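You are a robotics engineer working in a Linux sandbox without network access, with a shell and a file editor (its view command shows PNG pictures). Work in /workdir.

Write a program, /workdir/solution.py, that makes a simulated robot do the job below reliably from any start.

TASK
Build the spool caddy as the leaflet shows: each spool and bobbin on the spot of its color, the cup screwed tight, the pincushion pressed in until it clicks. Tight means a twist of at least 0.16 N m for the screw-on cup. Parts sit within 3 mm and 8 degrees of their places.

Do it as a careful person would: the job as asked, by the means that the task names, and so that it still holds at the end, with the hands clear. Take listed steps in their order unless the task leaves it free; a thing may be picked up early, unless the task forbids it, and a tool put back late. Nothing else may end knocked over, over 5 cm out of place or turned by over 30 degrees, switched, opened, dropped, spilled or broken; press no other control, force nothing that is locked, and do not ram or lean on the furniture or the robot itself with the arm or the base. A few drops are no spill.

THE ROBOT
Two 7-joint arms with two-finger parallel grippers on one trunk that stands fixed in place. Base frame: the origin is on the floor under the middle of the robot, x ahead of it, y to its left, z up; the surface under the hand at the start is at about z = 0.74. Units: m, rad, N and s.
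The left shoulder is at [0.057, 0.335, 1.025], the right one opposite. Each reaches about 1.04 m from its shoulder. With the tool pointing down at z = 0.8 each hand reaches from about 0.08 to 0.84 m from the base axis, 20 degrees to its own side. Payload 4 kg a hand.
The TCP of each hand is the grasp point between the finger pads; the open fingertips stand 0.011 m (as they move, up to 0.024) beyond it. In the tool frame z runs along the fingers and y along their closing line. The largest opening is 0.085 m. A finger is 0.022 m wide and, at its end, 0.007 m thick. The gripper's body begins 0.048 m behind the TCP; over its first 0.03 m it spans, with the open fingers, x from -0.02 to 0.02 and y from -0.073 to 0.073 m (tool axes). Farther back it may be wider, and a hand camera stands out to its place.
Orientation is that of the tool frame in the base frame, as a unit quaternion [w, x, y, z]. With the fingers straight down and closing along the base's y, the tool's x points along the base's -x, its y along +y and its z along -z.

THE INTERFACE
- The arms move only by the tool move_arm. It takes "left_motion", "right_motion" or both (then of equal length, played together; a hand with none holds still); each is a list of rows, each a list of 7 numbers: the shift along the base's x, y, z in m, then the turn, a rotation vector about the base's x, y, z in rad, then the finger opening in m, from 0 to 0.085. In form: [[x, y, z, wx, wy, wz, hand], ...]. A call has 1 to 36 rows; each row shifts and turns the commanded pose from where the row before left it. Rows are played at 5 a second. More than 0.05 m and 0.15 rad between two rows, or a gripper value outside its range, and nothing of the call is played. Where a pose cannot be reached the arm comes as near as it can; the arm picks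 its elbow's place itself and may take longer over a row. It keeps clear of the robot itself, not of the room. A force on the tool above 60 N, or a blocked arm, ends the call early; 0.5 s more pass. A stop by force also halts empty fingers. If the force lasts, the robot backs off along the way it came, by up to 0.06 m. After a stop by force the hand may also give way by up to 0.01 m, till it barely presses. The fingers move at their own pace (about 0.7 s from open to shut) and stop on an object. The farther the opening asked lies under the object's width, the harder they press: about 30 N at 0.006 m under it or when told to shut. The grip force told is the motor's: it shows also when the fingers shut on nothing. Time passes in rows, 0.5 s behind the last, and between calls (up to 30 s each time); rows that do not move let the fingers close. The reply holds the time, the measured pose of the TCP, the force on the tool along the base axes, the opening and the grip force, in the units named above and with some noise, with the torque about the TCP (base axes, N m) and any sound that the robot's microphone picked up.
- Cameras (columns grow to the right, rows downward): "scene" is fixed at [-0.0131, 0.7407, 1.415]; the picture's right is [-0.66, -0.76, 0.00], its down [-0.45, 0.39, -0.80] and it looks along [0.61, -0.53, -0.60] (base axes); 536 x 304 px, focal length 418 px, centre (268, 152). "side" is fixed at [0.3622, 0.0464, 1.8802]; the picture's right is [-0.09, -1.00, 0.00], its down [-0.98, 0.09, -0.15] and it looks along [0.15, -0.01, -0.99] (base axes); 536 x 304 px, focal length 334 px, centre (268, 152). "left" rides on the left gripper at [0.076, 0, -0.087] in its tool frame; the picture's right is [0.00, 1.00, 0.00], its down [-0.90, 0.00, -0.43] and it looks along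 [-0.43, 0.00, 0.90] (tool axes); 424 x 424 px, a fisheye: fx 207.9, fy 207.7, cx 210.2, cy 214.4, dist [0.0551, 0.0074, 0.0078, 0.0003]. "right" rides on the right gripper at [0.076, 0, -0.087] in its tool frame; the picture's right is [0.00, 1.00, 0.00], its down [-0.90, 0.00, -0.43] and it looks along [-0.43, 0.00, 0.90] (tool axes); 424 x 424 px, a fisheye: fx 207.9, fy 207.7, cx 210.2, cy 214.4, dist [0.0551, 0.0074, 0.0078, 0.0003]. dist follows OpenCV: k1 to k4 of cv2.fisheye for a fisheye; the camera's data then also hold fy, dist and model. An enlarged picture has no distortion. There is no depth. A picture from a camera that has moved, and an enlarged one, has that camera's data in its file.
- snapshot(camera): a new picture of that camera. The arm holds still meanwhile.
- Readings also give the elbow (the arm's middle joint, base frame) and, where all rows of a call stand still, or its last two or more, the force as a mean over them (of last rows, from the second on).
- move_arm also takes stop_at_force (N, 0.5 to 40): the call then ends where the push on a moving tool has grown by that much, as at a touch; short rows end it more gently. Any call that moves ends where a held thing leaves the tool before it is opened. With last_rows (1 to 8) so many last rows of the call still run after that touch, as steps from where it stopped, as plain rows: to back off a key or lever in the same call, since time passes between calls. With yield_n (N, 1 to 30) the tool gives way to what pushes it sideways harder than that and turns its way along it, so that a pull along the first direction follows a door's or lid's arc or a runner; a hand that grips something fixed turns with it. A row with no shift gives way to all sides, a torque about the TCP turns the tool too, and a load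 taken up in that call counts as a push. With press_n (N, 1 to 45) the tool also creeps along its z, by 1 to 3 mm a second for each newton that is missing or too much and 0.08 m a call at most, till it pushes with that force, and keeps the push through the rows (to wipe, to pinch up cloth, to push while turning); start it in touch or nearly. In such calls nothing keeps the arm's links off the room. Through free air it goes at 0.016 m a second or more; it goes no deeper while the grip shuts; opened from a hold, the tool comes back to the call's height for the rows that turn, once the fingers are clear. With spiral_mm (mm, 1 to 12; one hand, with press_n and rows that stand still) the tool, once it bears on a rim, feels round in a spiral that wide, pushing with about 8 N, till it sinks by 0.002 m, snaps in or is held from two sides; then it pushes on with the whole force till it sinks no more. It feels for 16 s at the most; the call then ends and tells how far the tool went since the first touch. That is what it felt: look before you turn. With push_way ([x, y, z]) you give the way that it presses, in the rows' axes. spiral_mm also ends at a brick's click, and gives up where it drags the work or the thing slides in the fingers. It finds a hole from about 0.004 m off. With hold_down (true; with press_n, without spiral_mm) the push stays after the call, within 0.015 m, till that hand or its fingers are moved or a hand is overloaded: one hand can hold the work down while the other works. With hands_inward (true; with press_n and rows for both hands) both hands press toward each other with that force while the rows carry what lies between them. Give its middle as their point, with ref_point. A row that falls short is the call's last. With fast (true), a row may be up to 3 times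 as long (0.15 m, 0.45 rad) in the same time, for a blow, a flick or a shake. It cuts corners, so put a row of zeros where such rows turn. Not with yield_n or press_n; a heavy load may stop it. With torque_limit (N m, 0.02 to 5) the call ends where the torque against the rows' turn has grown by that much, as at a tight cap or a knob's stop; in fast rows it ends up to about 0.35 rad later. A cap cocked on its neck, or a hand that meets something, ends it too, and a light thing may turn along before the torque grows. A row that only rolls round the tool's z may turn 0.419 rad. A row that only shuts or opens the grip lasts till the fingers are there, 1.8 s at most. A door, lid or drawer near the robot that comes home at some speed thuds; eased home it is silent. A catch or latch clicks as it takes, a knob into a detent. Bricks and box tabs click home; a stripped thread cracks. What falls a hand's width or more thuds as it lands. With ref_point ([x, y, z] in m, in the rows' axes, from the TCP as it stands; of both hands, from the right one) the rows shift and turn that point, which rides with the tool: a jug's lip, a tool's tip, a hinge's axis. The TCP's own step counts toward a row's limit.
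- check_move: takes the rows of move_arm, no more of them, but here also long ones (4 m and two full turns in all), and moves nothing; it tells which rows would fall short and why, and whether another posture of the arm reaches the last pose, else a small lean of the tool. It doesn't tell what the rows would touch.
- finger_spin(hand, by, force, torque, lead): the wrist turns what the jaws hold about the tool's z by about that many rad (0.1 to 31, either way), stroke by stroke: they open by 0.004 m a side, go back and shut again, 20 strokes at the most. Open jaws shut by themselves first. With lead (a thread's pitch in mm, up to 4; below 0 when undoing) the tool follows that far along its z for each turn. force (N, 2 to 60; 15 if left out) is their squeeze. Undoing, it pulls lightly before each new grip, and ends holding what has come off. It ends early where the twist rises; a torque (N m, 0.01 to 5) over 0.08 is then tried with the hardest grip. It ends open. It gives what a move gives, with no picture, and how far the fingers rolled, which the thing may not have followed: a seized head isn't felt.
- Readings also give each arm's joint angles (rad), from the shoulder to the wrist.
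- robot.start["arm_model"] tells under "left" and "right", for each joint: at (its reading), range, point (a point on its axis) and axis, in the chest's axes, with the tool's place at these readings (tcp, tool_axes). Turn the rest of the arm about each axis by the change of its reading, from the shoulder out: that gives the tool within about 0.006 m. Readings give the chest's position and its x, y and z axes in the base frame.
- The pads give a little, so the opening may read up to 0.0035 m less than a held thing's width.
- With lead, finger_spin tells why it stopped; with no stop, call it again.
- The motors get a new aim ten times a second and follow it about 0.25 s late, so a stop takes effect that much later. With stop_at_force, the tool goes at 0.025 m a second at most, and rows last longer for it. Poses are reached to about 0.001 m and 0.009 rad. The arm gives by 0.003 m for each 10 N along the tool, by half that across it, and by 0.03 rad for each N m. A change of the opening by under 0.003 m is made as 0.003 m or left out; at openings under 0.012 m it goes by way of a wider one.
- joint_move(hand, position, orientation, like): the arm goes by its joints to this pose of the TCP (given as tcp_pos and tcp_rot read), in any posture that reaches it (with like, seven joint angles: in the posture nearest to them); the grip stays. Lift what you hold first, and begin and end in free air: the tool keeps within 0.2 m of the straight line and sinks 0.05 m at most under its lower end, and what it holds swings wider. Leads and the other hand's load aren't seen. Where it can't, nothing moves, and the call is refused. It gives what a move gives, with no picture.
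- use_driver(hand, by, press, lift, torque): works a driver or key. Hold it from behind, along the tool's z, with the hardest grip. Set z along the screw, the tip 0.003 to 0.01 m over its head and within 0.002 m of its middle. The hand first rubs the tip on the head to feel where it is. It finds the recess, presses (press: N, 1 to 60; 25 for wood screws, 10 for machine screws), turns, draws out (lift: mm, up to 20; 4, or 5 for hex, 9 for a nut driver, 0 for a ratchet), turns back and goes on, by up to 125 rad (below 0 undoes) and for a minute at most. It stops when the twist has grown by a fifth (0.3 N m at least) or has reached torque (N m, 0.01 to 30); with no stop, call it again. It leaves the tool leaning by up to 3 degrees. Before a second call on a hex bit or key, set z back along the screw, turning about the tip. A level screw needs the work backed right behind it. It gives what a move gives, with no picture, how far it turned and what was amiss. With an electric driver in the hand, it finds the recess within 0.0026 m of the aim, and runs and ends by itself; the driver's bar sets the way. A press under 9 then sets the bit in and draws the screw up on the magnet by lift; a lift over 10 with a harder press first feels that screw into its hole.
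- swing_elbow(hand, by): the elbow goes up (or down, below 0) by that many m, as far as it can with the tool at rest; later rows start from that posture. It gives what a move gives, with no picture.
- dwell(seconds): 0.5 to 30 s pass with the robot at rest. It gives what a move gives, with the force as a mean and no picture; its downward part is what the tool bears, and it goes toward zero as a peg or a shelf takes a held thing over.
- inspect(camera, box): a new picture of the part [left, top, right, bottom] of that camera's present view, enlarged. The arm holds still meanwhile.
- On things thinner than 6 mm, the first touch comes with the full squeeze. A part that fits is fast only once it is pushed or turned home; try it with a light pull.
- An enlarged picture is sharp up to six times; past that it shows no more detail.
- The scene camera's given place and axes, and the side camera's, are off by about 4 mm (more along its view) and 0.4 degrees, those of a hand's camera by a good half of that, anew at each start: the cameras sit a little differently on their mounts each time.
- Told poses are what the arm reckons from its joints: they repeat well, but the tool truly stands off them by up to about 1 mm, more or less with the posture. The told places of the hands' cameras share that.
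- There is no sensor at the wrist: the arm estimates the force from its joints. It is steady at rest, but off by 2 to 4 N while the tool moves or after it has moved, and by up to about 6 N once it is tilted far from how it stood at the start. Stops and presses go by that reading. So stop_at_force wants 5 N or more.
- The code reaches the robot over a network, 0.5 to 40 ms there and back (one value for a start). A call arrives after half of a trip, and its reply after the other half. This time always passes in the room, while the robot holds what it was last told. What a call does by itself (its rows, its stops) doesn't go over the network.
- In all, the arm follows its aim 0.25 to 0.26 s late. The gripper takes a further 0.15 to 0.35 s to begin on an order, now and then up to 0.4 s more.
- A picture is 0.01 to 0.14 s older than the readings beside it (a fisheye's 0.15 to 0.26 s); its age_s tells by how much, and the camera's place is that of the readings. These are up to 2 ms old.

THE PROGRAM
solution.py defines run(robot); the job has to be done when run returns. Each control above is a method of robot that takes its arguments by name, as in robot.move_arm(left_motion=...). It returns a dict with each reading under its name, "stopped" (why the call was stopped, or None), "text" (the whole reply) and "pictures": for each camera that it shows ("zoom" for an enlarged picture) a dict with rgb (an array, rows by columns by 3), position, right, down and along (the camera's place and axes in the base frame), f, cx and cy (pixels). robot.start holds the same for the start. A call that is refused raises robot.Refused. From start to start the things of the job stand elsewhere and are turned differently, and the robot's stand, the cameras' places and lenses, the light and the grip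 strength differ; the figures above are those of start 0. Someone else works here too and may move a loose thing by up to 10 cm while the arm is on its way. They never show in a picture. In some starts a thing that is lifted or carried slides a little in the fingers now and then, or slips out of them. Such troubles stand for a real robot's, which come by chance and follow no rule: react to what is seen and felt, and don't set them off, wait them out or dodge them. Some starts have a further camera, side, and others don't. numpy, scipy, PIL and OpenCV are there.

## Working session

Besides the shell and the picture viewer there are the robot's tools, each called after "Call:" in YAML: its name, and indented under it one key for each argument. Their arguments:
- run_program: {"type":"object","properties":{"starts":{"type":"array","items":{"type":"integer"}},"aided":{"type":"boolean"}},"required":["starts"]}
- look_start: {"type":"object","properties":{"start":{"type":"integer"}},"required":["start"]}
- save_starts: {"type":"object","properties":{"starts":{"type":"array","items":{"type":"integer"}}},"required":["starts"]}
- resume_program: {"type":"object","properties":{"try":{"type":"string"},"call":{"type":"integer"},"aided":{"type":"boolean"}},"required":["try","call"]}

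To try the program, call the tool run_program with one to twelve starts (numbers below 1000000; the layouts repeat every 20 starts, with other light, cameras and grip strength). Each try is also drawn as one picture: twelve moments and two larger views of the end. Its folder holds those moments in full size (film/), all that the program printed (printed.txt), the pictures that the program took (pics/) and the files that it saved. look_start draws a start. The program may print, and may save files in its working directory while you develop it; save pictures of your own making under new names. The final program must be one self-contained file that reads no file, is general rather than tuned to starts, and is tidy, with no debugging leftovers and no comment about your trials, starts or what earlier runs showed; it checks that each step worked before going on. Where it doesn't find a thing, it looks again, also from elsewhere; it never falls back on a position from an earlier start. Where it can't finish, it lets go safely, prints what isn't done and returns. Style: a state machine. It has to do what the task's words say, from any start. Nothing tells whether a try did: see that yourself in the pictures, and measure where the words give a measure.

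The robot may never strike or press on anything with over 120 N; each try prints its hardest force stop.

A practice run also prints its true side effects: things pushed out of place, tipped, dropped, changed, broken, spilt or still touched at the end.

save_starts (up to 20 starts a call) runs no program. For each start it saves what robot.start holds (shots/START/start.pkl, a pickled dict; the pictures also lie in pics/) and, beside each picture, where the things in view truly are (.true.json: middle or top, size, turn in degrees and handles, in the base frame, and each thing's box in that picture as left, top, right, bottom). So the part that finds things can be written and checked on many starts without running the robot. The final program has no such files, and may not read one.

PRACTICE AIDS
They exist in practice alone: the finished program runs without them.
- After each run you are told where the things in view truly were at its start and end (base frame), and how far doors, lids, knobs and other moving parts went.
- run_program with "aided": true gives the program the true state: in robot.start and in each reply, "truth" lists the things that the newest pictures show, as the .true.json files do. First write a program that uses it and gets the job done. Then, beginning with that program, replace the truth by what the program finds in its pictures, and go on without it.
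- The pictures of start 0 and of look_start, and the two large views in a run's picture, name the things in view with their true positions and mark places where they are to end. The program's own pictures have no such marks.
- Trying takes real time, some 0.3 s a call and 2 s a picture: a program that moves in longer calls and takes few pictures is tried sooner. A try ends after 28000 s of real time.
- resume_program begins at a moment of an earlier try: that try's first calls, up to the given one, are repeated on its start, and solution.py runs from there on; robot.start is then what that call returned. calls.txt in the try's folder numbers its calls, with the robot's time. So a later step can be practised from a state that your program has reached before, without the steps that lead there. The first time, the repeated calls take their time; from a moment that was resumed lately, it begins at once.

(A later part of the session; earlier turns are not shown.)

```bash
cd /workdir && ls && wc -l src/* && cat build.sh && cat src/g_job*
```

```text
build.sh
dev
pics
runs
shots
solution.py
src
src_016
src_019
src_020
src_022
start0
tmp
   78 src/a_head.py
  188 src/a_parts.py
   45 src/b_view.py
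  226 src/c_find.py
  227 src/c_measure.py
   14 src/d_a_shape.py
  158 src/d_hand.py
  314 src/e_plan.py
  150 src/f_scene.py
  554 src/g_job.py
 1954 total
#!/bin/sh
# usage: build.sh [dev|inject] [python line of practice settings]
cd /workdir; export LC_ALL=C
case "$1" in
dev) cat src/*.py dev/rec.py dev/tail.py > solution.py; echo "$2" >> solution.py;;
inject) cat src/*.py dev/rec.py dev/inject.py dev/tail.py > solution.py; echo "$2" >> solution.py;;
*) cat src/*.py > solution.py;;
esac
python3 -m py_compile solution.py && rm -rf __pycache__
# ---------------------------------------------------------------- the job

PARK = np.array([0.42, 0.45, 1.08, 0.0, 0.25])
LOOKOUTS = ([PARK, (0.52, 0.1, 1.08, 0, 0.3), (0.72, 0.38, 1.08, 0, 0.3)],
            [(0.38, 0.2, 1.05, 1.2, 0), (0.66, 0.08, 1.08, -0.6, 0.35), (0.58, 0.5, 1.05, 0.9, 0.1)])
TOUCH, HARDEST_PUSH = 8, 52     # N
TWIST_STOP, FIRM = 0.3, 0.25    # N m
PROOF = 0.6                     # N m, the sum of what the cup has to bear beyond a firm twist
PATIENCE = 10                   # setbacks with one thing, after which it is given up


class State(Enum):
    SURVEY = auto()
    CALIBRATE = auto()
    CHOOSE = auto()
    SEEK = auto()
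    NUDGE = auto()
    APPROACH = auto()
    GRIP = auto()
    AIM = auto()
    INSERT = auto()
    SET_DOWN = auto()
    CHECK = auto()
    TURN_DECK = auto()
    SCREW = auto()
    PRESS = auto()
    RECOVER = auto()
    FINISH = auto()
    DONE = auto()


class Job:
    """The state machine: each state is a method that returns the next state."""

    def __init__(self, robot):
        self.readings = {**robot.start, "heard": ""}
        self.robot, self.scene = robot, Scene()
        self.hands = [Hand(robot, name, self.readings) for name in ("left", "right")]
        self.hand, self.part, self.sought = self.hands[0], None, None
        self.plan = self.put = self.mouth = None
        self.tints, self.parked, self.calibrated = {}, {}, False
        self.done, self.setbacks, self.alarms, self.misses = set(), Counter(), Counter(), 0

    def run(self):
        state = State.SURVEY
        while state is not State.DONE:
            try:
                state = getattr(self, state.name.lower())()
            except (Trouble, self.robot.Refused) as trouble:
                print(f"{state.name.lower()} ({self.part or 'table'}): {trouble}")
                self.setbacks[self.part] += 1
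                state = State.RECOVER if self.setbacks[self.part] < 2 * PATIENCE else State.DONE
        undone = [str(part) for part in self.scene.parts if part not in self.done]
        print("Not done: " + ", ".join(undone) if undone else "The caddy is built.")

    def due(self):
        """The parts that are left of the first unfinished step."""
        left = ([part for part in step if part not in self.done] for step in self.scene.steps)
        return next(filter(None, left), [])

    # ------------------------------------------------------------ moves

    def obstacles(self, margin=0.0):
        return self.scene.obstacles(margin=margin)

    def rise(self):
        """Straight up, gently at first, until the hand is free to travel."""
        hand = self.hand
        top = above(hand.pose, hand.balls(), self.obstacles())
        hand.go(*[at_height(top, hand.pose[2] + gain * MM) for gain in (4, 10, 20, 35)], hand.within_reach(top))

    def travel(self, goal, opening=None, margin=MAY_BE_MOVED):
        hand = self.hand
        if opening is not None:
            hand.opening = opening
        way = crossing(hand, goal, self.obstacles(margin))
        lengths = np.linalg.norm(np.diff(way, axis=0) / [0.04, 0.04, 0.04, 0.13, 0.13], axis=1).cumsum()
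        rows = [way[min(np.searchsorted(lengths, length), len(way) - 1)] for length in np.arange(1, lengths[-1])]
        first, last = ([corner] * 2 if np.abs(corner - end).max() > 5 * MM else []
                       for corner, end in ((way[0], hand.pose), (way[-1], goal)))
        hand.go(*first, *rows, *last, goal, rest=2)

    def use(self, hand):
        """Changes hands, with the other one out of the way."""
        if hand is not self.hand:
            self.park()
            self.hand = hand

    def park(self):
        hand = self.hand
        place = PARK * [1, hand.side, 1, 1, 1]
        if np.abs(hand.pose - place).max() > 0.02:
            self.travel(place, None if hand.load else 0.085)
            hand.raise_elbow()
        self.parked.setdefault(hand, hand.posture())

    def lower(self, pose):
        """Straight down on to a part with open fingers."""
        if self.hand.move(pose, stop_at_force=TOUCH):
            raise Trouble("the fingers met something on their way down")

    def shut(self, part):
        self.hand.move(self.hand.pose, opening=0, rest=0)
        if not self.hand.grips(part):
            raise Trouble(f"the fingers did not close on the {part}")

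    def let_go(self):
        """Opens the hand, and enters its load on the map where it is."""
        hand, part = self.hand, self.part
        part.take_place_of(hand.holding())
        part.held, hand.load = False, None
        hand.move(hand.pose, opening=open_to(part), rest=0)

    def swing(self, part, heading, sink=0.0, **options):
        """Turns the hand about the rod to a heading."""
        hand = self.hand
        count = math.ceil(abs(heading - hand.pose[3]) / 0.135) + 2
        poses = grip_poses(part, np.linspace(hand.pose[3], heading, count), self.put[4])
        poses[:, 2] -= np.linspace(0, sink, count)
        return hand.move(*poses[1:], **options)

    def take_hold(self, part):
        """Lowers the open hand round a part on the rod. Returns the headings through which it can turn."""
        hand, poses = plan_strokes(self.hands, part, self.scene.obstacles(part))
        self.use(hand)
        self.put = poses[len(poses) // 2]
        self.look_at(part, self.put, open_to(part))
        found = self.locate(part, 1, 3 if part.kind is CUP else 0.4).thing
        part.foot = at_height(part.foot, max(found.foot[2], self.scene.seat(part).foot[2]))
        self.scene.shift_base(found.foot - part.foot)
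        self.put = grip_poses(part, *self.put[3:])
        self.travel(above(self.put, hand.balls(), self.obstacles()), margin=0)
        self.lower(self.put)
        return max(poses[0, 3], self.put[3] - 2.2), min(poses[-1, 3], self.put[3] + 2.2)

    def clicked(self):
        """Whether the last part that was put in has been heard to snap in, and not to pop out since."""
        return self.readings["heard"].rfind("snap") > self.readings["heard"].rfind("pop")

    # ------------------------------------------------------------ looks

    def wide_look(self):
        """A wide picture, sorted into paints."""
        hand = self.hand
        picture = Painted(hand.look(), self.tints[hand])
        if hand.load:
            picture.cover(hull_points(hand.holding()))
        return picture

    def lookouts(self, poses):
        """Takes each hand in turn through these poses, as they are given for the left one."""
        for hand in sorted(self.hands, key=lambda hand: hand is not self.hand):
            self.use(hand)
            for pose in poses:
                self.travel(np.array(pose) * [1, hand.side, 1, hand.side, 1], None if hand.load else 0.085)
                yield hand

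    def look_down(self, place, distance, sides=(0,)):
        """Takes the hand that is better placed for it to look at a place from each of these sides."""
        plans = {hand: [plan_look(hand, place, distance, side, self.obstacles()) for side in sides]
                 for hand in self.hands}
        hand = min(plans, key=lambda hand: np.mean([cost for cost, _ in plans[hand]]) + 0.3 * (hand is not self.hand))
        self.use(hand)
        for _, pose in plans[hand]:
            self.travel(pose, None if hand.load else 0.085)
            yield hand

    def look_at(self, thing, pose, opening=None, margin=MAY_BE_MOVED):
        """Takes the hand over a pose, to where it sees the thing that it is going for."""
        if opening is not None:
            self.hand.opening = opening
        self.travel(viewpoint(self.hand, pose, thing, self.obstacles()), margin=margin)

    def all_in_place(self):
        """Whether a wide picture shows the things near the hand where the map has them. The others are lost."""
        picture = self.wide_look()
        gone = [thing for thing in self.scene.on_table() if thing.kind is not LEAFLET and self.alarms[thing] < 2
                and np.linalg.norm((thing.foot - self.hand.pose[:3])[:2]) < 0.25 and is_gone(thing, [picture])]
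        for thing in gone:
            print(f"The {thing} is no longer where it was.")
            thing.lost = True
        self.alarms.update(gone)
        return not gone

    def zoom_on(self, thing, margin):
        points = hull_points(thing)
        return self.hand.zoom(np.concatenate([points + margin * way for way in (X, Y, -X, -Y)]))

    def locate(self, thing, doubt, height_doubt=0.4, needed=SEEN):
        """Measures a thing that is expected within about 2.5 times the doubt (mm) of its place."""
        found = measure_standing(self.zoom_on(thing, 2 * doubt * MM), thing, doubt, height_doubt)
        if found.quality < needed:
            raise Trouble(f"the {thing} does not show where it was expected")
        return found

    @contextmanager
    def or_lost(self, thing):
        """Has the thing looked for again if what is tried goes wrong."""
        try:
            yield
        except Trouble:
            thing.lost = True
            self.scene.racked.discard(thing)
            raise

    def measure_load(self):
        """Measures how the part sits between the fingers. If it does not show, it is taken to sit as before."""
        hand = self.hand
        held, at, axes = hand.holding(), hand.read("tcp_pos"), hand.tool_axes()
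        points = hull_points(held)
        view = hand.zoom(np.concatenate([points + 5 * MM * held.axis, points - 12 * MM * held.axis]))
        found = measure_held(view, held, at + 0.018 * axes[:, 2], axes[:, 1])
        if found.quality > SEEN:
            hand.load = in_tool_frame(found.thing, at, axes)

    def examine(self, thing, stances, doubt, pictures=()):
        """Looks closely whether a lost thing lies in one of these ways, and enters it on the map if it does."""
        at = stances[0]
        if thing.kind not in (LEAFLET, RACK):
            next(self.look_down(at.middle, 0.07 + at.kind.radius * MM))
            view = self.zoom_on(at, (12 + at.kind.height / 4) * MM)
            rough = best_of(measure_standing(view, stance, doubt, 0.4, 0.1) for stance in stances)
            best = best_of([rough, measure_standing(view, rough.thing, doubt / 2, 0.4)])
            at = best.thing
            if best.quality < WELL_SEEN or (pictures and not self.has_its_colours(at, pictures)):
                return False
        self.scene.found(thing, at)
        return True

    def has_its_colours(self, thing, pictures):
        return likeness(thing, pictures, thing.as_guess(), lambda _: np.array([thing.bottom + thing.sunk])) > FAINTLY_LIKE

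    # ------------------------------------------------------------ states

    def survey(self):
        """Maps the table with both hand cameras, and looks from further places for what is missing."""
        scene, views = self.scene, {hand: [] for hand in self.hands}
        things = [thing for thing in scene.things if thing.kind is not PIN]
        for hand in self.hands:
            self.use(hand)
            self.park()
        for poses in LOOKOUTS:
            for hand in self.lookouts(poses):
                views[hand].append(hand.look())
            self.tints = {hand: table_tint(views[hand]) for hand in self.hands}
            find_all(things, [Painted(view, self.tints[hand]) for hand in self.hands for view in views[hand]])
            if not any(thing.lost for thing in things):
                break
        if scene.base.lost:
            raise Trouble("the base is nowhere to be seen")
        if not scene.rack.lost:
            scene.move_rack(scene.rack)
        return State.CALIBRATE

    def calibrate(self):
        """Finds how each camera sits on its hand, by looking at the base with the hand turned three ways."""
        base = self.scene.base
        for hand in sorted(self.hands, key=lambda hand: hand is not self.hand):
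            self.use(hand)
            bearing, distance = hand.bearing(base.foot), np.linalg.norm((base.foot - hand.shoulder)[:2])
            x, y, _ = hand.shoulder + np.clip(distance, 0.42, 0.6) * level(bearing)
            measurements = []
            for height, heading, tilt in ((1.04, -1.6, 0), (0.97, 0, 0.4 * ramp(distance, 0.62, 0.8)), (1.04, 1.6, 0)):
                self.travel(np.array([x, y, height, bearing + heading, tilt]))
                measurements.append(self.locate(base, 4, 2))
            hand.mount, found = camera_mount(measurements)
            self.scene.move_base(found)
        self.calibrated = True
        return State.CHOOSE

    def choose(self):
        """Has what is lost looked for; else takes up the next part in the leaflet's order and plans its grip."""
        scene = self.scene
        if self.hand.strained:
            return State.RECOVER
        self.sought = next((thing for thing in scene.things if thing.lost and self.setbacks[thing] < PATIENCE), None)
        if self.sought:
            return State.SEEK
        for hand in self.hands:
            if hand.load:
                self.use(hand)
                return State.AIM
        parts = [part for part in self.due()
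                 if part.foot is not None and self.setbacks[part] < PATIENCE and not scene.base.lost]
        for part, planner in sorted(product(parts, (plan_transfer, plan_nudge)),
                                    key=lambda pair: (not pair[0].fitted, pair[0].upright, pair[1] is plan_nudge)):
            self.plan = plan = planner(self.hands, part, scene.seats(part), scene.obstacles(part))
            if plan:
                self.part, self.put, self.misses = part, plan.pick, 0
                part.take_place_of(plan.stance)
                scene.assign(part, plan.goal)
                self.use(plan.hand)
                return State.NUDGE if planner is plan_nudge else State.CHECK if part.fitted else State.APPROACH
        return State.FINISH

    def seek(self):
        """Looks for a lost thing: in the seat that it was over, round where it was, and all over the table."""
        thing, scene = self.sought, self.scene
        scene.set_fitted(thing, False)
        self.done.discard(thing)
        if any(self.examine(thing, [home], 1.5) for home in scene.homes(thing)):
            return State.CHOOSE
        rounds = [(self.lookouts(poses), WHOLE_TABLE) for poses in LOOKOUTS]
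        if thing.foot is not None:
            rounds.insert(0, (self.look_down(at_height(thing.foot, TABLE), 0.22, (-1.4, 0, 1.4)),
                              thing.foot[:2, None] + [-0.3, 0.3]))
        floor = scene.floor if thing in scene.parts else bare_table
        for stops, area in rounds:
            pictures = [self.wide_look() for _ in stops]
            for picture in pictures:
                scene.cover_all_but(thing, picture)
            for _ in range(3):
                score, guess = search(thing, pictures, floor, thing.kind.rests[:2 if thing.kind.bulk else 1], area)
                if score < (FAINTLY_LIKE if thing in scene.parts else LIKE_ENOUGH):
                    break
                if self.examine(thing, ways_to_lie(thing, guess, floor), 5, pictures):
                    return State.CHOOSE
                for picture in pictures:
                    picture.cover(hull_points(supposed(thing, guess, floor)))
        print(f"The {thing} is nowhere to be seen.")
        self.setbacks[thing] += PATIENCE / 2
        return State.CHOOSE

    def approach(self):
        """Measures the part from just over it."""
        part, scene, pick = self.part, self.scene, self.plan.pick
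        self.look_at(part, pick, open_to(part))
        if not self.all_in_place():
            return State.CHOOSE
        with self.or_lost(scene.rack if part in scene.racked and not self.setbacks[part] % 2 else part):
            found = self.locate(part, 4, needed=WELL_SEEN if part.upright else FAIRLY_SEEN).thing
        if part.sunk:
            found = replace(found, foot=grip_spot(found) - PIN.tips_at * MM * UP, axis=UP)
        pick[:2] += (found.middle - part.middle)[:2]
        pick[3] += 0 if part.plumb else wrap(heading_of(found.axis) - heading_of(part.axis))
        part.take_place_of(replace(found, foot=found.foot + (part.bottom - found.bottom) * UP))
        return State.GRIP

    def nudge(self):
        """Pushes a part that cannot be gripped where it lies to where it has more room."""
        hand, part, start = self.hand, self.part, self.plan.pick
        self.travel(above(start, hand_balls(0), self.obstacles()), opening=0, margin=0)
        part.lost = True
        self.lower(start)
        push = np.array([*self.plan.push, 0, 0])
        hand.move(start + push, stop_at_force=TOUCH)
        part.foot = part.foot + (hand.pose - start)[:3]
        hand.move(hand.pose - 5 * MM * unit(push))
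        self.setbacks[part] += 1
        self.rise()
        return State.CHOOSE

    def grip(self):
        hand, part = self.hand, self.part
        pose = grip_poses(part, *self.plan.pick[3:])
        self.travel(above(pose, hand.balls(), self.obstacles()), margin=0)
        with self.or_lost(self.scene.rack if part in self.scene.racked else part):
            self.lower(pose)
            self.shut(part)
        load = in_tool_frame(part, hand.read("tcp_pos"), hand.tool_axes())
        squared = turn(np.cross(load.axis, load.axis * [1, 0, 1]))
        hand.load = replace(load.moved(-load.middle * Y, squared, load.middle), sunk=0.0)
        part.held = True
        self.scene.racked.discard(part)
        self.rise()
        return State.AIM

    def aim(self):
        """Carries the part over its seat, and measures both the part and the seat."""
        hand, part, scene = self.hand, self.part, self.scene
        self.put = plan_put(hand, scene.seat(part), self.obstacles())
        if (self.put is None or part not in self.due() or self.misses > 4 or self.setbacks[part] >= PATIENCE
                or scene.base.lost):
            return State.SET_DOWN
        mark = scene.landmark(part)
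        self.look_at(mark, self.put, margin=0 if self.misses else MAY_BE_MOVED)
        if not hand.grips(part):
            raise Trouble("it has left the fingers")
        if not self.all_in_place():
            return State.CHOOSE
        self.measure_load()
        with self.or_lost(scene.pin_for(part) if mark.kind is PIN and self.setbacks[part] % 2 else scene.base):
            found = self.locate(mark, 0.8 if mark.kind is PIN else 2).thing
        if mark is scene.deck:
            scene.deck.foot = at_height(found.foot, mark.foot[2])
            scene.turn_deck(found.yaw)
        elif mark.kind is not PIN:
            scene.shift_base(found.foot - mark.foot)
        self.mouth = scene.seat(part).foot + part.kind.entry * MM * UP
        if mark.kind is PIN:
            self.mouth[:2] = found.point(PIN.height * MM * UP)[:2]
        return State.INSERT

    def insert(self):
        """Lowers the part into its seat with a force stop, and lets go only if it went all the way."""
        hand, part, kind = self.hand, self.part, self.part.kind
        seat = self.scene.seat(part)
        rest = seat.foot + kind.proud * MM * UP
        mouth = self.mouth + (self.misses > 1) * MM * level(2.4 * self.misses)
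        depth = mouth[2] - rest[2]

        def pose(foot):
            return put_poses(hand.load, foot, self.put[3])

        def is_down():
            return self.clicked() or hand.holding().foot[2] - rest[2] < min(6 * MM, max(0.45 * depth, 2.5 * MM))

        over = pose(mouth + TRAVEL_GAP * UP)
        self.travel(at_height(over, max(over[2], clear_height(over, hand.balls(), self.obstacles()))), margin=0)
        self.readings["heard"] = ""
        if not hand.move(pose(mouth + 4 * MM * UP), stop_at_force=TOUCH):
            error = (mouth - hand.holding().foot) * [1, 1, 0]
            way = mouth + 2 * MM * UP, mouth - depth / 4 * UP, rest - 3 * MM * UP
            hand.move(*[pose(foot + error) for foot in way], step=4 * MM, stop_at_force=TOUCH)
        if hand.grips(part) and not is_down() and self.misses % 2 and kind not in (PIN, SPOOL):
            hand.move(hand.pose, press_n=10, spiral_mm=4, push_way=[0, 0, -1])
        if not hand.grips(part):
            raise Trouble("it has left the fingers")
        if not is_down():
            self.rise()
            self.misses += 1
            return State.AIM
        self.let_go()
        part.take_place_of(replace(seat, foot=rest, yaw=part.yaw))
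        self.scene.set_fitted(part, True)
        self.rise()
        return State.CHECK

    def set_down(self):
        """Puts the held part on a clear patch of the table, to be taken afresh."""
        hand, part = self.hand, self.part
        pose = plan_set_down(hand, self.scene.free_places(), self.obstacles())
        self.travel(above(pose, hand.balls(), self.obstacles()))
        if not self.all_in_place():
            return State.CHOOSE
        hand.move(pose, stop_at_force=TOUCH)
        self.let_go()
        part.lost = True
        self.setbacks[part] += 1
        self.rise()
        return State.CHOOSE

    def check(self):
        """Looks whether the part stays in its seat."""
        part = self.part
        self.look_at(part, grip_poses(part, *self.put[3:]), margin=0)
        with self.or_lost(part):
            found = self.locate(part, 1, 3 if part.kind is CUP else 1.5, WELL_SEEN).thing
            if np.linalg.norm((found.foot - part.foot)[:2]) > 3 * MM or found.foot[2] - part.foot[2] > 3 * MM:
                raise Trouble("it does not sit in its place")
            if part.kind is DECK and not self.has_its_colours(found, [self.wide_look()]):
                raise Trouble("its colours are not where they were thought to be")
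        if part.kind is DECK:
            self.scene.turn_deck(found.yaw)
            if abs(wrap(part.yaw - self.scene.seat(part).yaw)) > 0.04:
                return State.TURN_DECK
        if part.kind in (CUP, CUSHION):
            return State.SCREW if part.kind is CUP else State.PRESS
        self.done.add(part)
        return State.CHOOSE

    def turn_deck(self):
        """Turns the deck by its hub until its colours lie as in the leaflet."""
        deck = self.part
        low, high = self.take_hold(deck)
        hand = self.hand
        angle = np.clip(wrap(self.scene.seat(deck).yaw - deck.yaw), low - high, high - low)
        self.swing(deck, (low + high - angle) / 2)
        self.shut(deck)
        self.swing(deck, (low + high + angle) / 2)
        hand.move(hand.pose, opening=open_to(deck), rest=0)
        self.scene.turn_deck(deck.yaw + angle)
        self.put = hand.pose
        self.rise()
        self.setbacks[deck] += 1
        return State.CHECK if self.setbacks[deck] < PATIENCE else State.FINISH

    def screw(self):
        """Screws the cup down, stroke by stroke. As one reading of the twist is rough, it has to bear several."""
        cup, seat = self.part, self.scene.seat(self.part)
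        low, high = self.take_hold(cup)
        hand, lead = self.hand, THREAD_PITCH / (2 * np.pi)
        turned, most, borne = 0.0, (cup.foot[2] - seat.foot[2] + 3 * MM) / lead, 0.0
        while borne < PROOF:
            if turned > most:
                raise Trouble("it does not come tight")
            if hand.pose[3] < low + 0.6 or not turned:
                self.swing(cup, high)
            self.shut(cup)
            start = hand.pose[3]
            if borne or self.swing(cup, low, (start - low) * lead, torque_limit=TWIST_STOP):
                self.swing(cup, hand.pose[3] - 0.1)
            twist = hand.read("wrist_torque")[2]
            hand.move(hand.pose, opening=open_to(cup), rest=0)
            borne = max(borne + twist - hand.read("wrist_torque")[2] - FIRM, 0)
            turned += start - hand.pose[3]
            cup.foot = at_height(cup.foot, max(cup.foot[2] - (start - hand.pose[3]) * lead, seat.foot[2]))
        self.put = hand.pose
        self.rise()
        self.look_at(cup, self.put, margin=0)
        cup.foot = at_height(cup.foot, self.locate(cup, 0.8, 3).thing.foot[2])
        if cup.foot[2] - seat.foot[2] > 2 * MM:
            raise Trouble("it binds before it is down")
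        cup.foot = self.scene.seat(cup).foot
        self.done.add(cup)
        return State.CHOOSE

    def press(self):
        """Presses on the pincushion with the shut fingertips, harder and harder until it clicks."""
        hand, cushion = self.hand, self.part
        pose = np.array([0, 0, 0, *self.put[3:]])
        x, _, z = frames(pose).T
        pose[:3] = cushion.point(CUSHION.height * MM * UP) - fingertip(0) * z + np.clip(60 * pose[4], -8, 8) * MM * x
        self.travel(at_height(pose, pose[2] + 0.03), opening=0, margin=0)
        idle = hand.read("contact_force")[2]
        hand.move(at_height(pose, pose[2] - 4 * MM), stop_at_force=TOUCH)
        for _ in range(25):
            if self.clicked() or hand.read("contact_force")[2] - idle > HARDEST_PUSH:
                break
            hand.move(at_height(hand.pose, hand.pose[2] - 2.5 * MM))
        hand.move(at_height(pose, pose[2] + 0.01), step=0.01)
        self.rise()
        if not self.clicked():
            raise Trouble("no click was heard")
        cushion.foot = self.scene.seat(cushion).foot
        self.done.add(cushion)
        return State.CHOOSE

    def recover(self):
        """Gets the hand clear, with the part if it still holds it."""
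        hand, part = self.hand, self.part
        hand.move(hand.pose)
        if hand.load and (not hand.grips(part) or self.setbacks[part] > 1.5 * PATIENCE):
            self.let_go()
            part.lost = True
            if not self.scene.cup.fitted:   # what falls on the loose deck may turn it, or throw a bobbin off
                self.done -= {self.scene.deck, *self.scene.bobbins}
        if not hand.load and part and hand.opening < open_to(part):
            hand.move(hand.pose, opening=open_to(part), rest=0)
        if clear_height(hand.pose, hand.balls(), self.obstacles()) > hand.pose[2]:
            self.rise()
        if hand.strained and hand in self.parked:
            hand.unwind(self.parked[hand])
        if self.calibrated:
            return State.CHOOSE
        return State.SURVEY if self.setbacks[None] < 3 else State.FINISH

    def finish(self):
        self.park()
        return State.DONE


def run(robot):
    Job(robot).run()
```

```bash
cd /workdir && cat src/a_head.py src/a_parts.py src/f_scene.py
```

```text
"""Builds the spool caddy: pins, spools, column, deck, bobbins, cup and pincushion.

The hand cameras map the table, every part is measured again before it is gripped and while it
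is held, and every fit is made with a force stop and checked before the fingers let go.
"""
import math
from collections import Counter
from contextlib import contextmanager
from dataclasses import dataclass, field, replace
from enum import Enum, auto
from itertools import product

import cv2
import numpy as np
from scipy.optimize import least_squares
from scipy.spatial.transform import Rotation

MM = 1e-3
TABLE = 0.74
X, Y, UP = np.eye(3)


class Trouble(Exception):
    """A step did not come out as it should."""


def wrap(angle):
    return (angle + np.pi) % (2 * np.pi) - np.pi


def unit(v):
    return v / np.maximum(np.linalg.norm(v, axis=-1, keepdims=True), 1e-12)


def dot(a, b):
    return (a * b).sum(-1)


def level(angle):
    """The level unit vectors with these headings."""
    angle = np.asarray(angle, float)
    return np.stack([np.cos(angle), np.sin(angle), 0 * angle], -1)


def heading_of(way):
    return math.atan2(way[1], way[0])


def turn(vector):
    return Rotation.from_rotvec(vector).as_matrix()


def frames(poses):
    """Tool axes of poses (x, y, z, heading, tilt).

    The heading points to the camera's side of the hand, and the fingers lean that way by the tilt.
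    """
    ahead, tilt = level(poses[..., 3]), poses[..., 4:5]
    x = ahead * np.cos(tilt) + UP * np.sin(tilt)
    z = ahead * np.sin(tilt) - UP * np.cos(tilt)
    return np.stack([x, np.cross(z, x), z], -1)


def through(corners, step, angle):
    """Poses along straight lines through these poses, at most so far apart."""
    path = [corners[0]]
    for corner in corners[1:]:
        way = corner - path[-1]
        count = max(np.linalg.norm(way[:3]) / step, np.linalg.norm(way[3:]) / angle, 1)
        path.extend(np.linspace(path[-1], corner, math.ceil(count) + 1)[1:])


def fingertip(opening):
    """How far the fingertips stand beyond the TCP."""
    return math.sqrt(0.057 ** 2 - (opening / 2 - 0.0052) ** 2) - 0.0325


# ---------------------------------------------------------------- the kit, as the leaflet shows it

COLOURS = ("red", "yellow", "green", "blue", "purple")
SPOT_ANGLES = np.arange(5) * 2 * np.pi / 5
DECK_TURN = np.pi / 5


@dataclass(frozen=True)
class Kind:
    """A turned part. All measures are in mm, with heights counted from its foot."""

    name: str
    radius: float
    height: float
    grip_width: float = 0
    tips_at: float = 0      # height of the fingertips in a grip
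    entry: float = 0        # how far above its seat it meets what takes it
    proud: float = 0        # how far above its seat it rests when it is only put on
    bulk: tuple = ()        # (radius, from, to) of the cylinder that shows its colour
    profile: tuple = ()     # (radius, height) along its outline
    rims: tuple = ()        # (radius, height) of the circles that show as edges
    rests: tuple = (0,)     # the leans, in rad, at which it may come to rest

    @property
    def middle(self):
        """The height of its bulk's middle, in m."""
        return np.mean(self.bulk[1:] or 0) * MM

    def depth(self, leans):
        """How far the lowest point lies under the foot at these leans, in m."""
        return np.max([radius * np.sin(leans) - height * np.cos(leans)
                       for radius, height in self.profile or [(0, 0)]], axis=0) * MM


def two_ended(name, radius, height, *measures, profile, rims):
    """A kind whose ends are alike, from the outline and the rims of its lower half."""
    def whole(half):
        return half + tuple((r, height - h) for r, h in half[::-1])

    return Kind(name, radius, height, *measures, whole(profile), whole(rims), (0, np.pi / 2))


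BASE = Kind("base", 90, 22)
HOLE = Kind("hole", 17.7, 0, rims=((17.7, 0), (4, 0)))
ROD = Kind("rod", 4, 149, profile=((4, 137), (4, 148), (3, 149)), rims=((4, 148), (3, 149)))
PIN = two_ended("pin", 3, 64, 6, 46, 14, 0, (3, 0, 64), profile=((1.8, 0), (3, 2)), rims=((1.8, 0), (3, 2)))
SPOOL = two_ended("spool", 15.5, 44, 30.6, 22, 50, 0, (14.4, 3, 42), profile=((15.45, 0), (15.45, 3), (14.5, 3.1)),
                  rims=((12.65, 0), (15.45, 0), (15.45, 3)))
COLUMN = two_ended("column", 17, 85, 34, 69, 127, 0, (14.5, 0, 85),
                   profile=((16.85, 0), (17, 6), (13, 9), (15, 12.5), (10.7, 18), (12.3, 30), (13, 42)),
                   rims=((5.75, 0), (16.85, 0), (17, 6)))
BOBBIN = two_ended("bobbin", 10.25, 11.7, 20.5, 2.5, 17, 0, (10.25, 0, 11.7), profile=((10.22, 0), (9.7, 1.2)),
                   rims=((3.95, 0), (10.22, 0)))
DECK = Kind("deck", 49, 30, 22.4, 16, 42, 0, profile=((48.8, 0), (48.8, 6), (11.1, 6.1), (11.1, 30)),
            rims=((11.1, 30), (48.8, 6)), rests=(0, 0.2, 0.4))
CUP = Kind("cup", 24.3, 28.7, 48.6, 13, 12, 7.6, (24, 14, 28.7),
           profile=((12.3, 0), (12.3, 3), (8, 4), (8, 11), (24.3, 15.5), (24.35, 27.3), (23.5, 28.7)),
           rims=((4.5, 0), (12.3, 0), (24.3, 15.5), (24.35, 27.3), (23.5, 28.7), (21.25, 28.7)),
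           rests=(0, 0.7, np.pi / 2, np.pi))
CUSHION = Kind("pincushion", 26.5, 38, 52, 13, 9, 1.5, (23, 12, 30),
               profile=((18.7, 0), (20.3, 1.5), (20.3, 9.5), (24, 11.5), (26, 17), (26, 22), (23.7, 29), (17, 34.3),
                        (7.57, 36.7)),
               rims=((18.7, 0), (20.3, 1.5), (20.3, 9.5), (7.57, 36.7)), rests=(0, 1.2, 1.5, 1.85, np.pi))
RACK = Kind("rack", 93, 20)
LEAFLET = Kind("leaflet", 212, 260)
TWO_ENDED = (PIN, SPOOL, COLUMN, BOBBIN)

BASE_RING, BASE_SPOT = 69 * MM, HOLE.radius * MM
DECK_RING, DECK_SPOT, DECK_PLATE = 34.85 * MM, 12.45 * MM, 6 * MM
SPOOL_LABEL, RACK_PITCH, THREAD_PITCH = 12.65 * MM, 36 * MM, 1.25 * MM
LEAFLET_SLOPE = np.array([0.148, 0.0, 0.261])


@dataclass(eq=False)
class Thing:
    kind: Kind
    colour: str = ""
    foot: np.ndarray = None
    yaw: float = 0.0
    axis: np.ndarray = field(default_factory=UP.copy)
    sunk: float = 0.0       # how deep its foot is hidden in what takes it
    endwise: bool = False   # it is taken by its two ends
    spooled: tuple = ()     # the colours of the spots that carry a spool
    fitted: bool = False    # it is on the caddy
    held: bool = False
    lost: bool = False      # it has to be looked for, and the foot is where it was last known

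    def __str__(self):
        return f"{self.colour} {self.kind.name}" if self.kind in (SPOOL, BOBBIN) else self.kind.name

    @property
    def lean(self):
        return math.acos(np.clip(self.axis[2], -1, 1))

    @property
    def upright(self):
        return self.lean < 0.5

    @property
    def plumb(self):
        """Whether it is alike from all sides: it stands on its foot or on its head."""
        return abs(self.axis[2]) > 0.98

    @property
    def bottom(self):
        return self.foot[2] - self.kind.depth(self.lean)

    @property
    def middle(self):
        return self.point(self.kind.middle * UP)

    @property
    def width(self):
        """What the fingers close on, in m."""
        return (self.kind.height if self.endwise else self.kind.grip_width) * MM

    def as_guess(self):
        """The one row (x, y, lean, yaw) that tells how it lies."""
        if self.kind.bulk and not self.upright:
            return np.array([[*self.middle[:2], self.lean, heading_of(self.axis)]])
        return np.array([[*self.middle[:2], 0, self.yaw]])

    def discs(self):
        """(middle, radius) of the five coloured discs that show on a base or a deck, in its own frame."""
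        return [(middle + SPOOL.height * MM * UP, SPOOL_LABEL) if colour in self.spooled else (middle, radius)
                for colour, (middle, radius) in zip(COLOURS, spots(self.kind))]

    def frame(self):
        return axis_frame(self.axis) @ turn(self.yaw * UP)

    def point(self, own):
        return self.foot + own @ self.frame().T

    def moved(self, shift, spin, pivot):
        """A copy that is turned about the pivot and then shifted."""
        frame = spin @ self.frame()
        flat = axis_frame(frame[:, 2]).T @ frame
        return replace(self, foot=pivot + spin @ (self.foot - pivot) + shift, axis=frame[:, 2],
                       yaw=heading_of(flat[:, 0]))

    def take_place_of(self, other):
        self.foot, self.axis, self.yaw = other.foot, other.axis, other.yaw
        self.sunk, self.endwise = other.sunk, other.endwise


def spots(kind):
    """(middle, radius) of the five coloured spots in the base's or the deck's own frame."""
    spread, height, spot = ((BASE_RING, BASE.height * MM, BASE_SPOT) if kind is BASE
                            else (DECK_RING, DECK_PLATE, DECK_SPOT))
    return [(spread * level(angle) + height * UP, spot) for angle in SPOT_ANGLES]


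def axis_frame(axis):
    """The shortest turn that takes the upright to this axis."""
    pivot = np.cross(UP, axis)
    return turn(unit(pivot + [1e-9, 0, 0]) * math.atan2(np.linalg.norm(pivot), axis[2]))


def stances(kind, guesses, floor):
    """Feet and axes for rows (x, y, lean, yaw) that tell where the middle of a thing is and how it lies."""
    leans = guesses[:, 2:3]
    axes = level(guesses[:, 3]) * np.sin(leans) + UP * np.cos(leans)
    return np.column_stack([guesses[:, :2] - axes[:, :2] * kind.middle,
                            floor(guesses[:, :2]) + kind.depth(leans[:, 0])]), axes


def supposed(thing, guess, floor):
    """A copy of the thing that lies as the guess (x, y, lean, yaw) has it. A pin stands only in a hole."""
    feet, axes = stances(thing.kind, np.array([guess], float), floor)
    sunk = PIN.entry * MM if thing.kind is PIN and guess[2] == 0 else 0.0
    return replace(thing, foot=feet[0] - sunk * UP, axis=axes[0], yaw=guess[3], sunk=sunk, endwise=False)


def bare_table(places):
    return np.full(len(places), TABLE)


def placed(points, feet, yaws):
    """Points of a thing's own frame, for each of its supposed places."""
    yaws = np.asarray(yaws)[..., None]
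    return (feet[..., None, :] + points[:, :1] * level(yaws) + points[:, 1:2] * level(yaws + np.pi / 2)
            + points[:, 2:] * UP)


def ring(radius, height, count, centre=0.0):
    return centre + radius * level(np.arange(count) * 2 * np.pi / count) + height * UP


# ---------------------------------------------------------------- the map of the table

class Scene:
    """Where everything stands, and where each part belongs."""

    def __init__(self):
        self.leaflet, self.base, self.rack = Thing(LEAFLET), Thing(BASE), Thing(RACK)
        self.column, self.deck = Thing(COLUMN, "walnut"), Thing(DECK)
        self.cup, self.cushion = Thing(CUP, "yellow"), Thing(CUSHION, "red")
        self.pins, self.spools, self.bobbins = ([Thing(kind, colour) for colour in COLOURS]
                                                for kind in (PIN, SPOOL, BOBBIN))
        self.steps = [self.pins, self.spools, [self.column], [self.deck], self.bobbins, [self.cup], [self.cushion]]
        self.parts = [part for step in self.steps for part in step]
        self.things = [self.leaflet, self.base, self.rack, *self.parts]
        self.racked = set(self.pins)

    def standing(self):
        return [thing for thing in self.things if thing.foot is not None]

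    def on_table(self):
        """The things that stand on the table by themselves, as far as the map knows."""
        return [thing for thing in self.standing() if thing.upright and abs(thing.foot[2] - TABLE) < 3 * MM
                and not (thing.held or thing.lost)]

    def seat(self, part):
        """The part as it stands in the finished caddy."""
        kind = part.kind
        if kind in (PIN, SPOOL, BOBBIN):
            carrier = self.deck if kind is BOBBIN else self.base
            foot = carrier.point(spots(carrier.kind)[COLOURS.index(part.colour)][0])
        else:
            stack = [BASE, COLUMN, DECK, CUP, CUSHION]
            foot = self.base.foot + sum(below.height for below in stack[:stack.index(kind)]) * MM * UP
        sunk = kind.entry * MM if kind in (PIN, CUSHION) else 0
        return replace(part, foot=foot - sunk * UP, axis=UP, yaw=self.base.yaw + DECK_TURN, sunk=sunk, endwise=False)

    def seats(self, part):
        """The seats that are open to a part: any free hole will do for a pin."""
        return [self.seat(twin) for twin in (self.pins if part.kind is PIN and not part.fitted else [part])
                if twin is part or not twin.fitted]

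    def assign(self, part, seat):
        """Gives a pin this hole, in exchange with the pin that was meant for it."""
        for pin in self.pins:
            if part.kind is PIN and pin.colour == seat.colour:
                pin.colour, part.colour = part.colour, seat.colour

    def set_fitted(self, part, fitted):
        part.fitted = fitted
        self.base.spooled = tuple(spool.colour for spool in self.spools if spool.fitted)

    def pin_for(self, spool):
        return next(pin for pin in self.pins if pin.colour == spool.colour)

    def landmark(self, part):
        """What the part is aimed at."""
        if part.kind is PIN:
            return Thing(HOLE, foot=self.seat(part).foot + PIN.entry * MM * UP)
        if part.kind is SPOOL:
            return self.seat(self.pin_for(part))
        return {BOBBIN: self.deck, CUSHION: self.cup}.get(part.kind) or Thing(ROD, foot=self.base.foot)

    def move_base(self, to):
        """Takes the base to a new place on the map, with all that is on it."""
        foot, spin = self.base.foot, turn(wrap(to.yaw - self.base.yaw) * UP)
        for thing in self.things:
            if thing.fitted or thing is self.base:
                thing.take_place_of(thing.moved((to.foot - foot) * [1, 1, 0], spin, foot))

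    def shift_base(self, by):
        self.move_base(replace(self.base, foot=self.base.foot + by))

    def turn_deck(self, yaw):
        """Turns the deck on the map, with its bobbins."""
        self.deck.yaw = yaw
        for bobbin in self.bobbins:
            if bobbin.fitted:
                bobbin.foot = self.seat(bobbin).foot

    def move_rack(self, to):
        """Takes the rack to a new place on the map, with its pins."""
        yaw = self.rack.yaw + wrap(2 * (to.yaw - self.rack.yaw)) / 2
        self.rack.take_place_of(replace(to, yaw=yaw))
        for pin in self.racked:
            pin.take_place_of(self.slot(pin))

    def slot(self, pin):
        """The pin as it stands in the rack."""
        own = np.array([(self.pins.index(pin) - 2) * RACK_PITCH, 0, (RACK.height - PIN.entry) * MM])
        return replace(pin, foot=self.rack.point(own), axis=UP, sunk=PIN.entry * MM)

    def found(self, thing, at):
        """Enters a lost thing where it was found."""
        if thing is self.base:
            self.move_base(at)
        elif thing is self.rack:
            self.move_rack(at)
        else:
            thing.take_place_of(at)
        thing.lost = False
        for seat in self.seats(thing) if thing in self.parts else []:
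            if thing.upright and np.linalg.norm(thing.foot - seat.foot) < (4 + thing.kind.proud) * MM:
                self.assign(thing, seat)
                self.set_fitted(thing, True)

    def homes(self, thing):
        """The seats and slots into which a lost part may have dropped."""
        if thing not in self.parts or thing.foot is None:
            return []
        homes = [replace(seat, foot=seat.foot + thing.kind.proud * MM * UP, yaw=thing.yaw) for seat in self.seats(thing)]
        if thing.kind is PIN and self.rack.foot is not None:
            homes.append(self.slot(thing))
        return [home for home in homes if np.linalg.norm((home.foot - thing.foot)[:2]) < 25 * MM]

    def floor(self, places):
        """The height of what a thing would lie on at each place."""
        bearers = [thing for thing in (self.base, self.rack, self.deck) if not (thing.lost or thing.held)]
        plates = np.vstack([[0, 0, 9, TABLE], *map(posts, bearers + [self.column] * self.column.fitted)])
        plates = plates[plates[:, 2] > 15 * MM]
        return ((np.linalg.norm(places[:, None] - plates[:, :2], axis=-1) < plates[:, 2]) * plates[:, 3]).max(1)

    def cover_all_but(self, sought, picture):
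        """Covers what the map accounts for, but leaves open the tops on which a part may lie."""
        for thing in self.standing():
            if thing.lost or thing.held or (sought in (self.base, self.deck) and (thing.fitted or thing is self.base)):
                continue
            if thing.kind not in (BASE, DECK, RACK) or sought.kind not in (PIN, SPOOL, BOBBIN):
                picture.cover(hull_points(thing))
            elif thing.kind is not RACK and sought.kind is not PIN:
                middle, radius = spots(thing.kind)[COLOURS.index(sought.colour)]
                picture.cover(thing.point(ring(radius + MM, 0, 12, middle)))

    def obstacles(self, but=None, margin=0.0):
        """Posts for everything else; those of loose things are widened by the margin."""
        return np.vstack([NOTHING] + [posts(thing) + [0, 0, 0 if thing.fitted or thing is self.leaflet else margin, 0]
                                      for thing in self.standing() if thing is not but and not thing.held])

    def free_places(self):
        """A few clear patches of table that both hands reach."""
        places = grid(np.arange(0.42, 0.71, 0.035), np.arange(-0.28, 0.29, 0.035), [TABLE])
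        obstacles = self.obstacles()
        room = (np.linalg.norm(places[:, None, :2] - obstacles[:, :2], axis=-1) - obstacles[:, 2]).min(1)
        merits = np.minimum(room, 0.1) - 0.1 * np.linalg.norm(places[:, :2] - HANDY, axis=1)
        chosen = []
        for i in np.argsort(-merits):
            if len(chosen) < 4 and all(np.linalg.norm(places[i] - place) > 0.06 for place in chosen):
                chosen.append(places[i])
        return chosen
```

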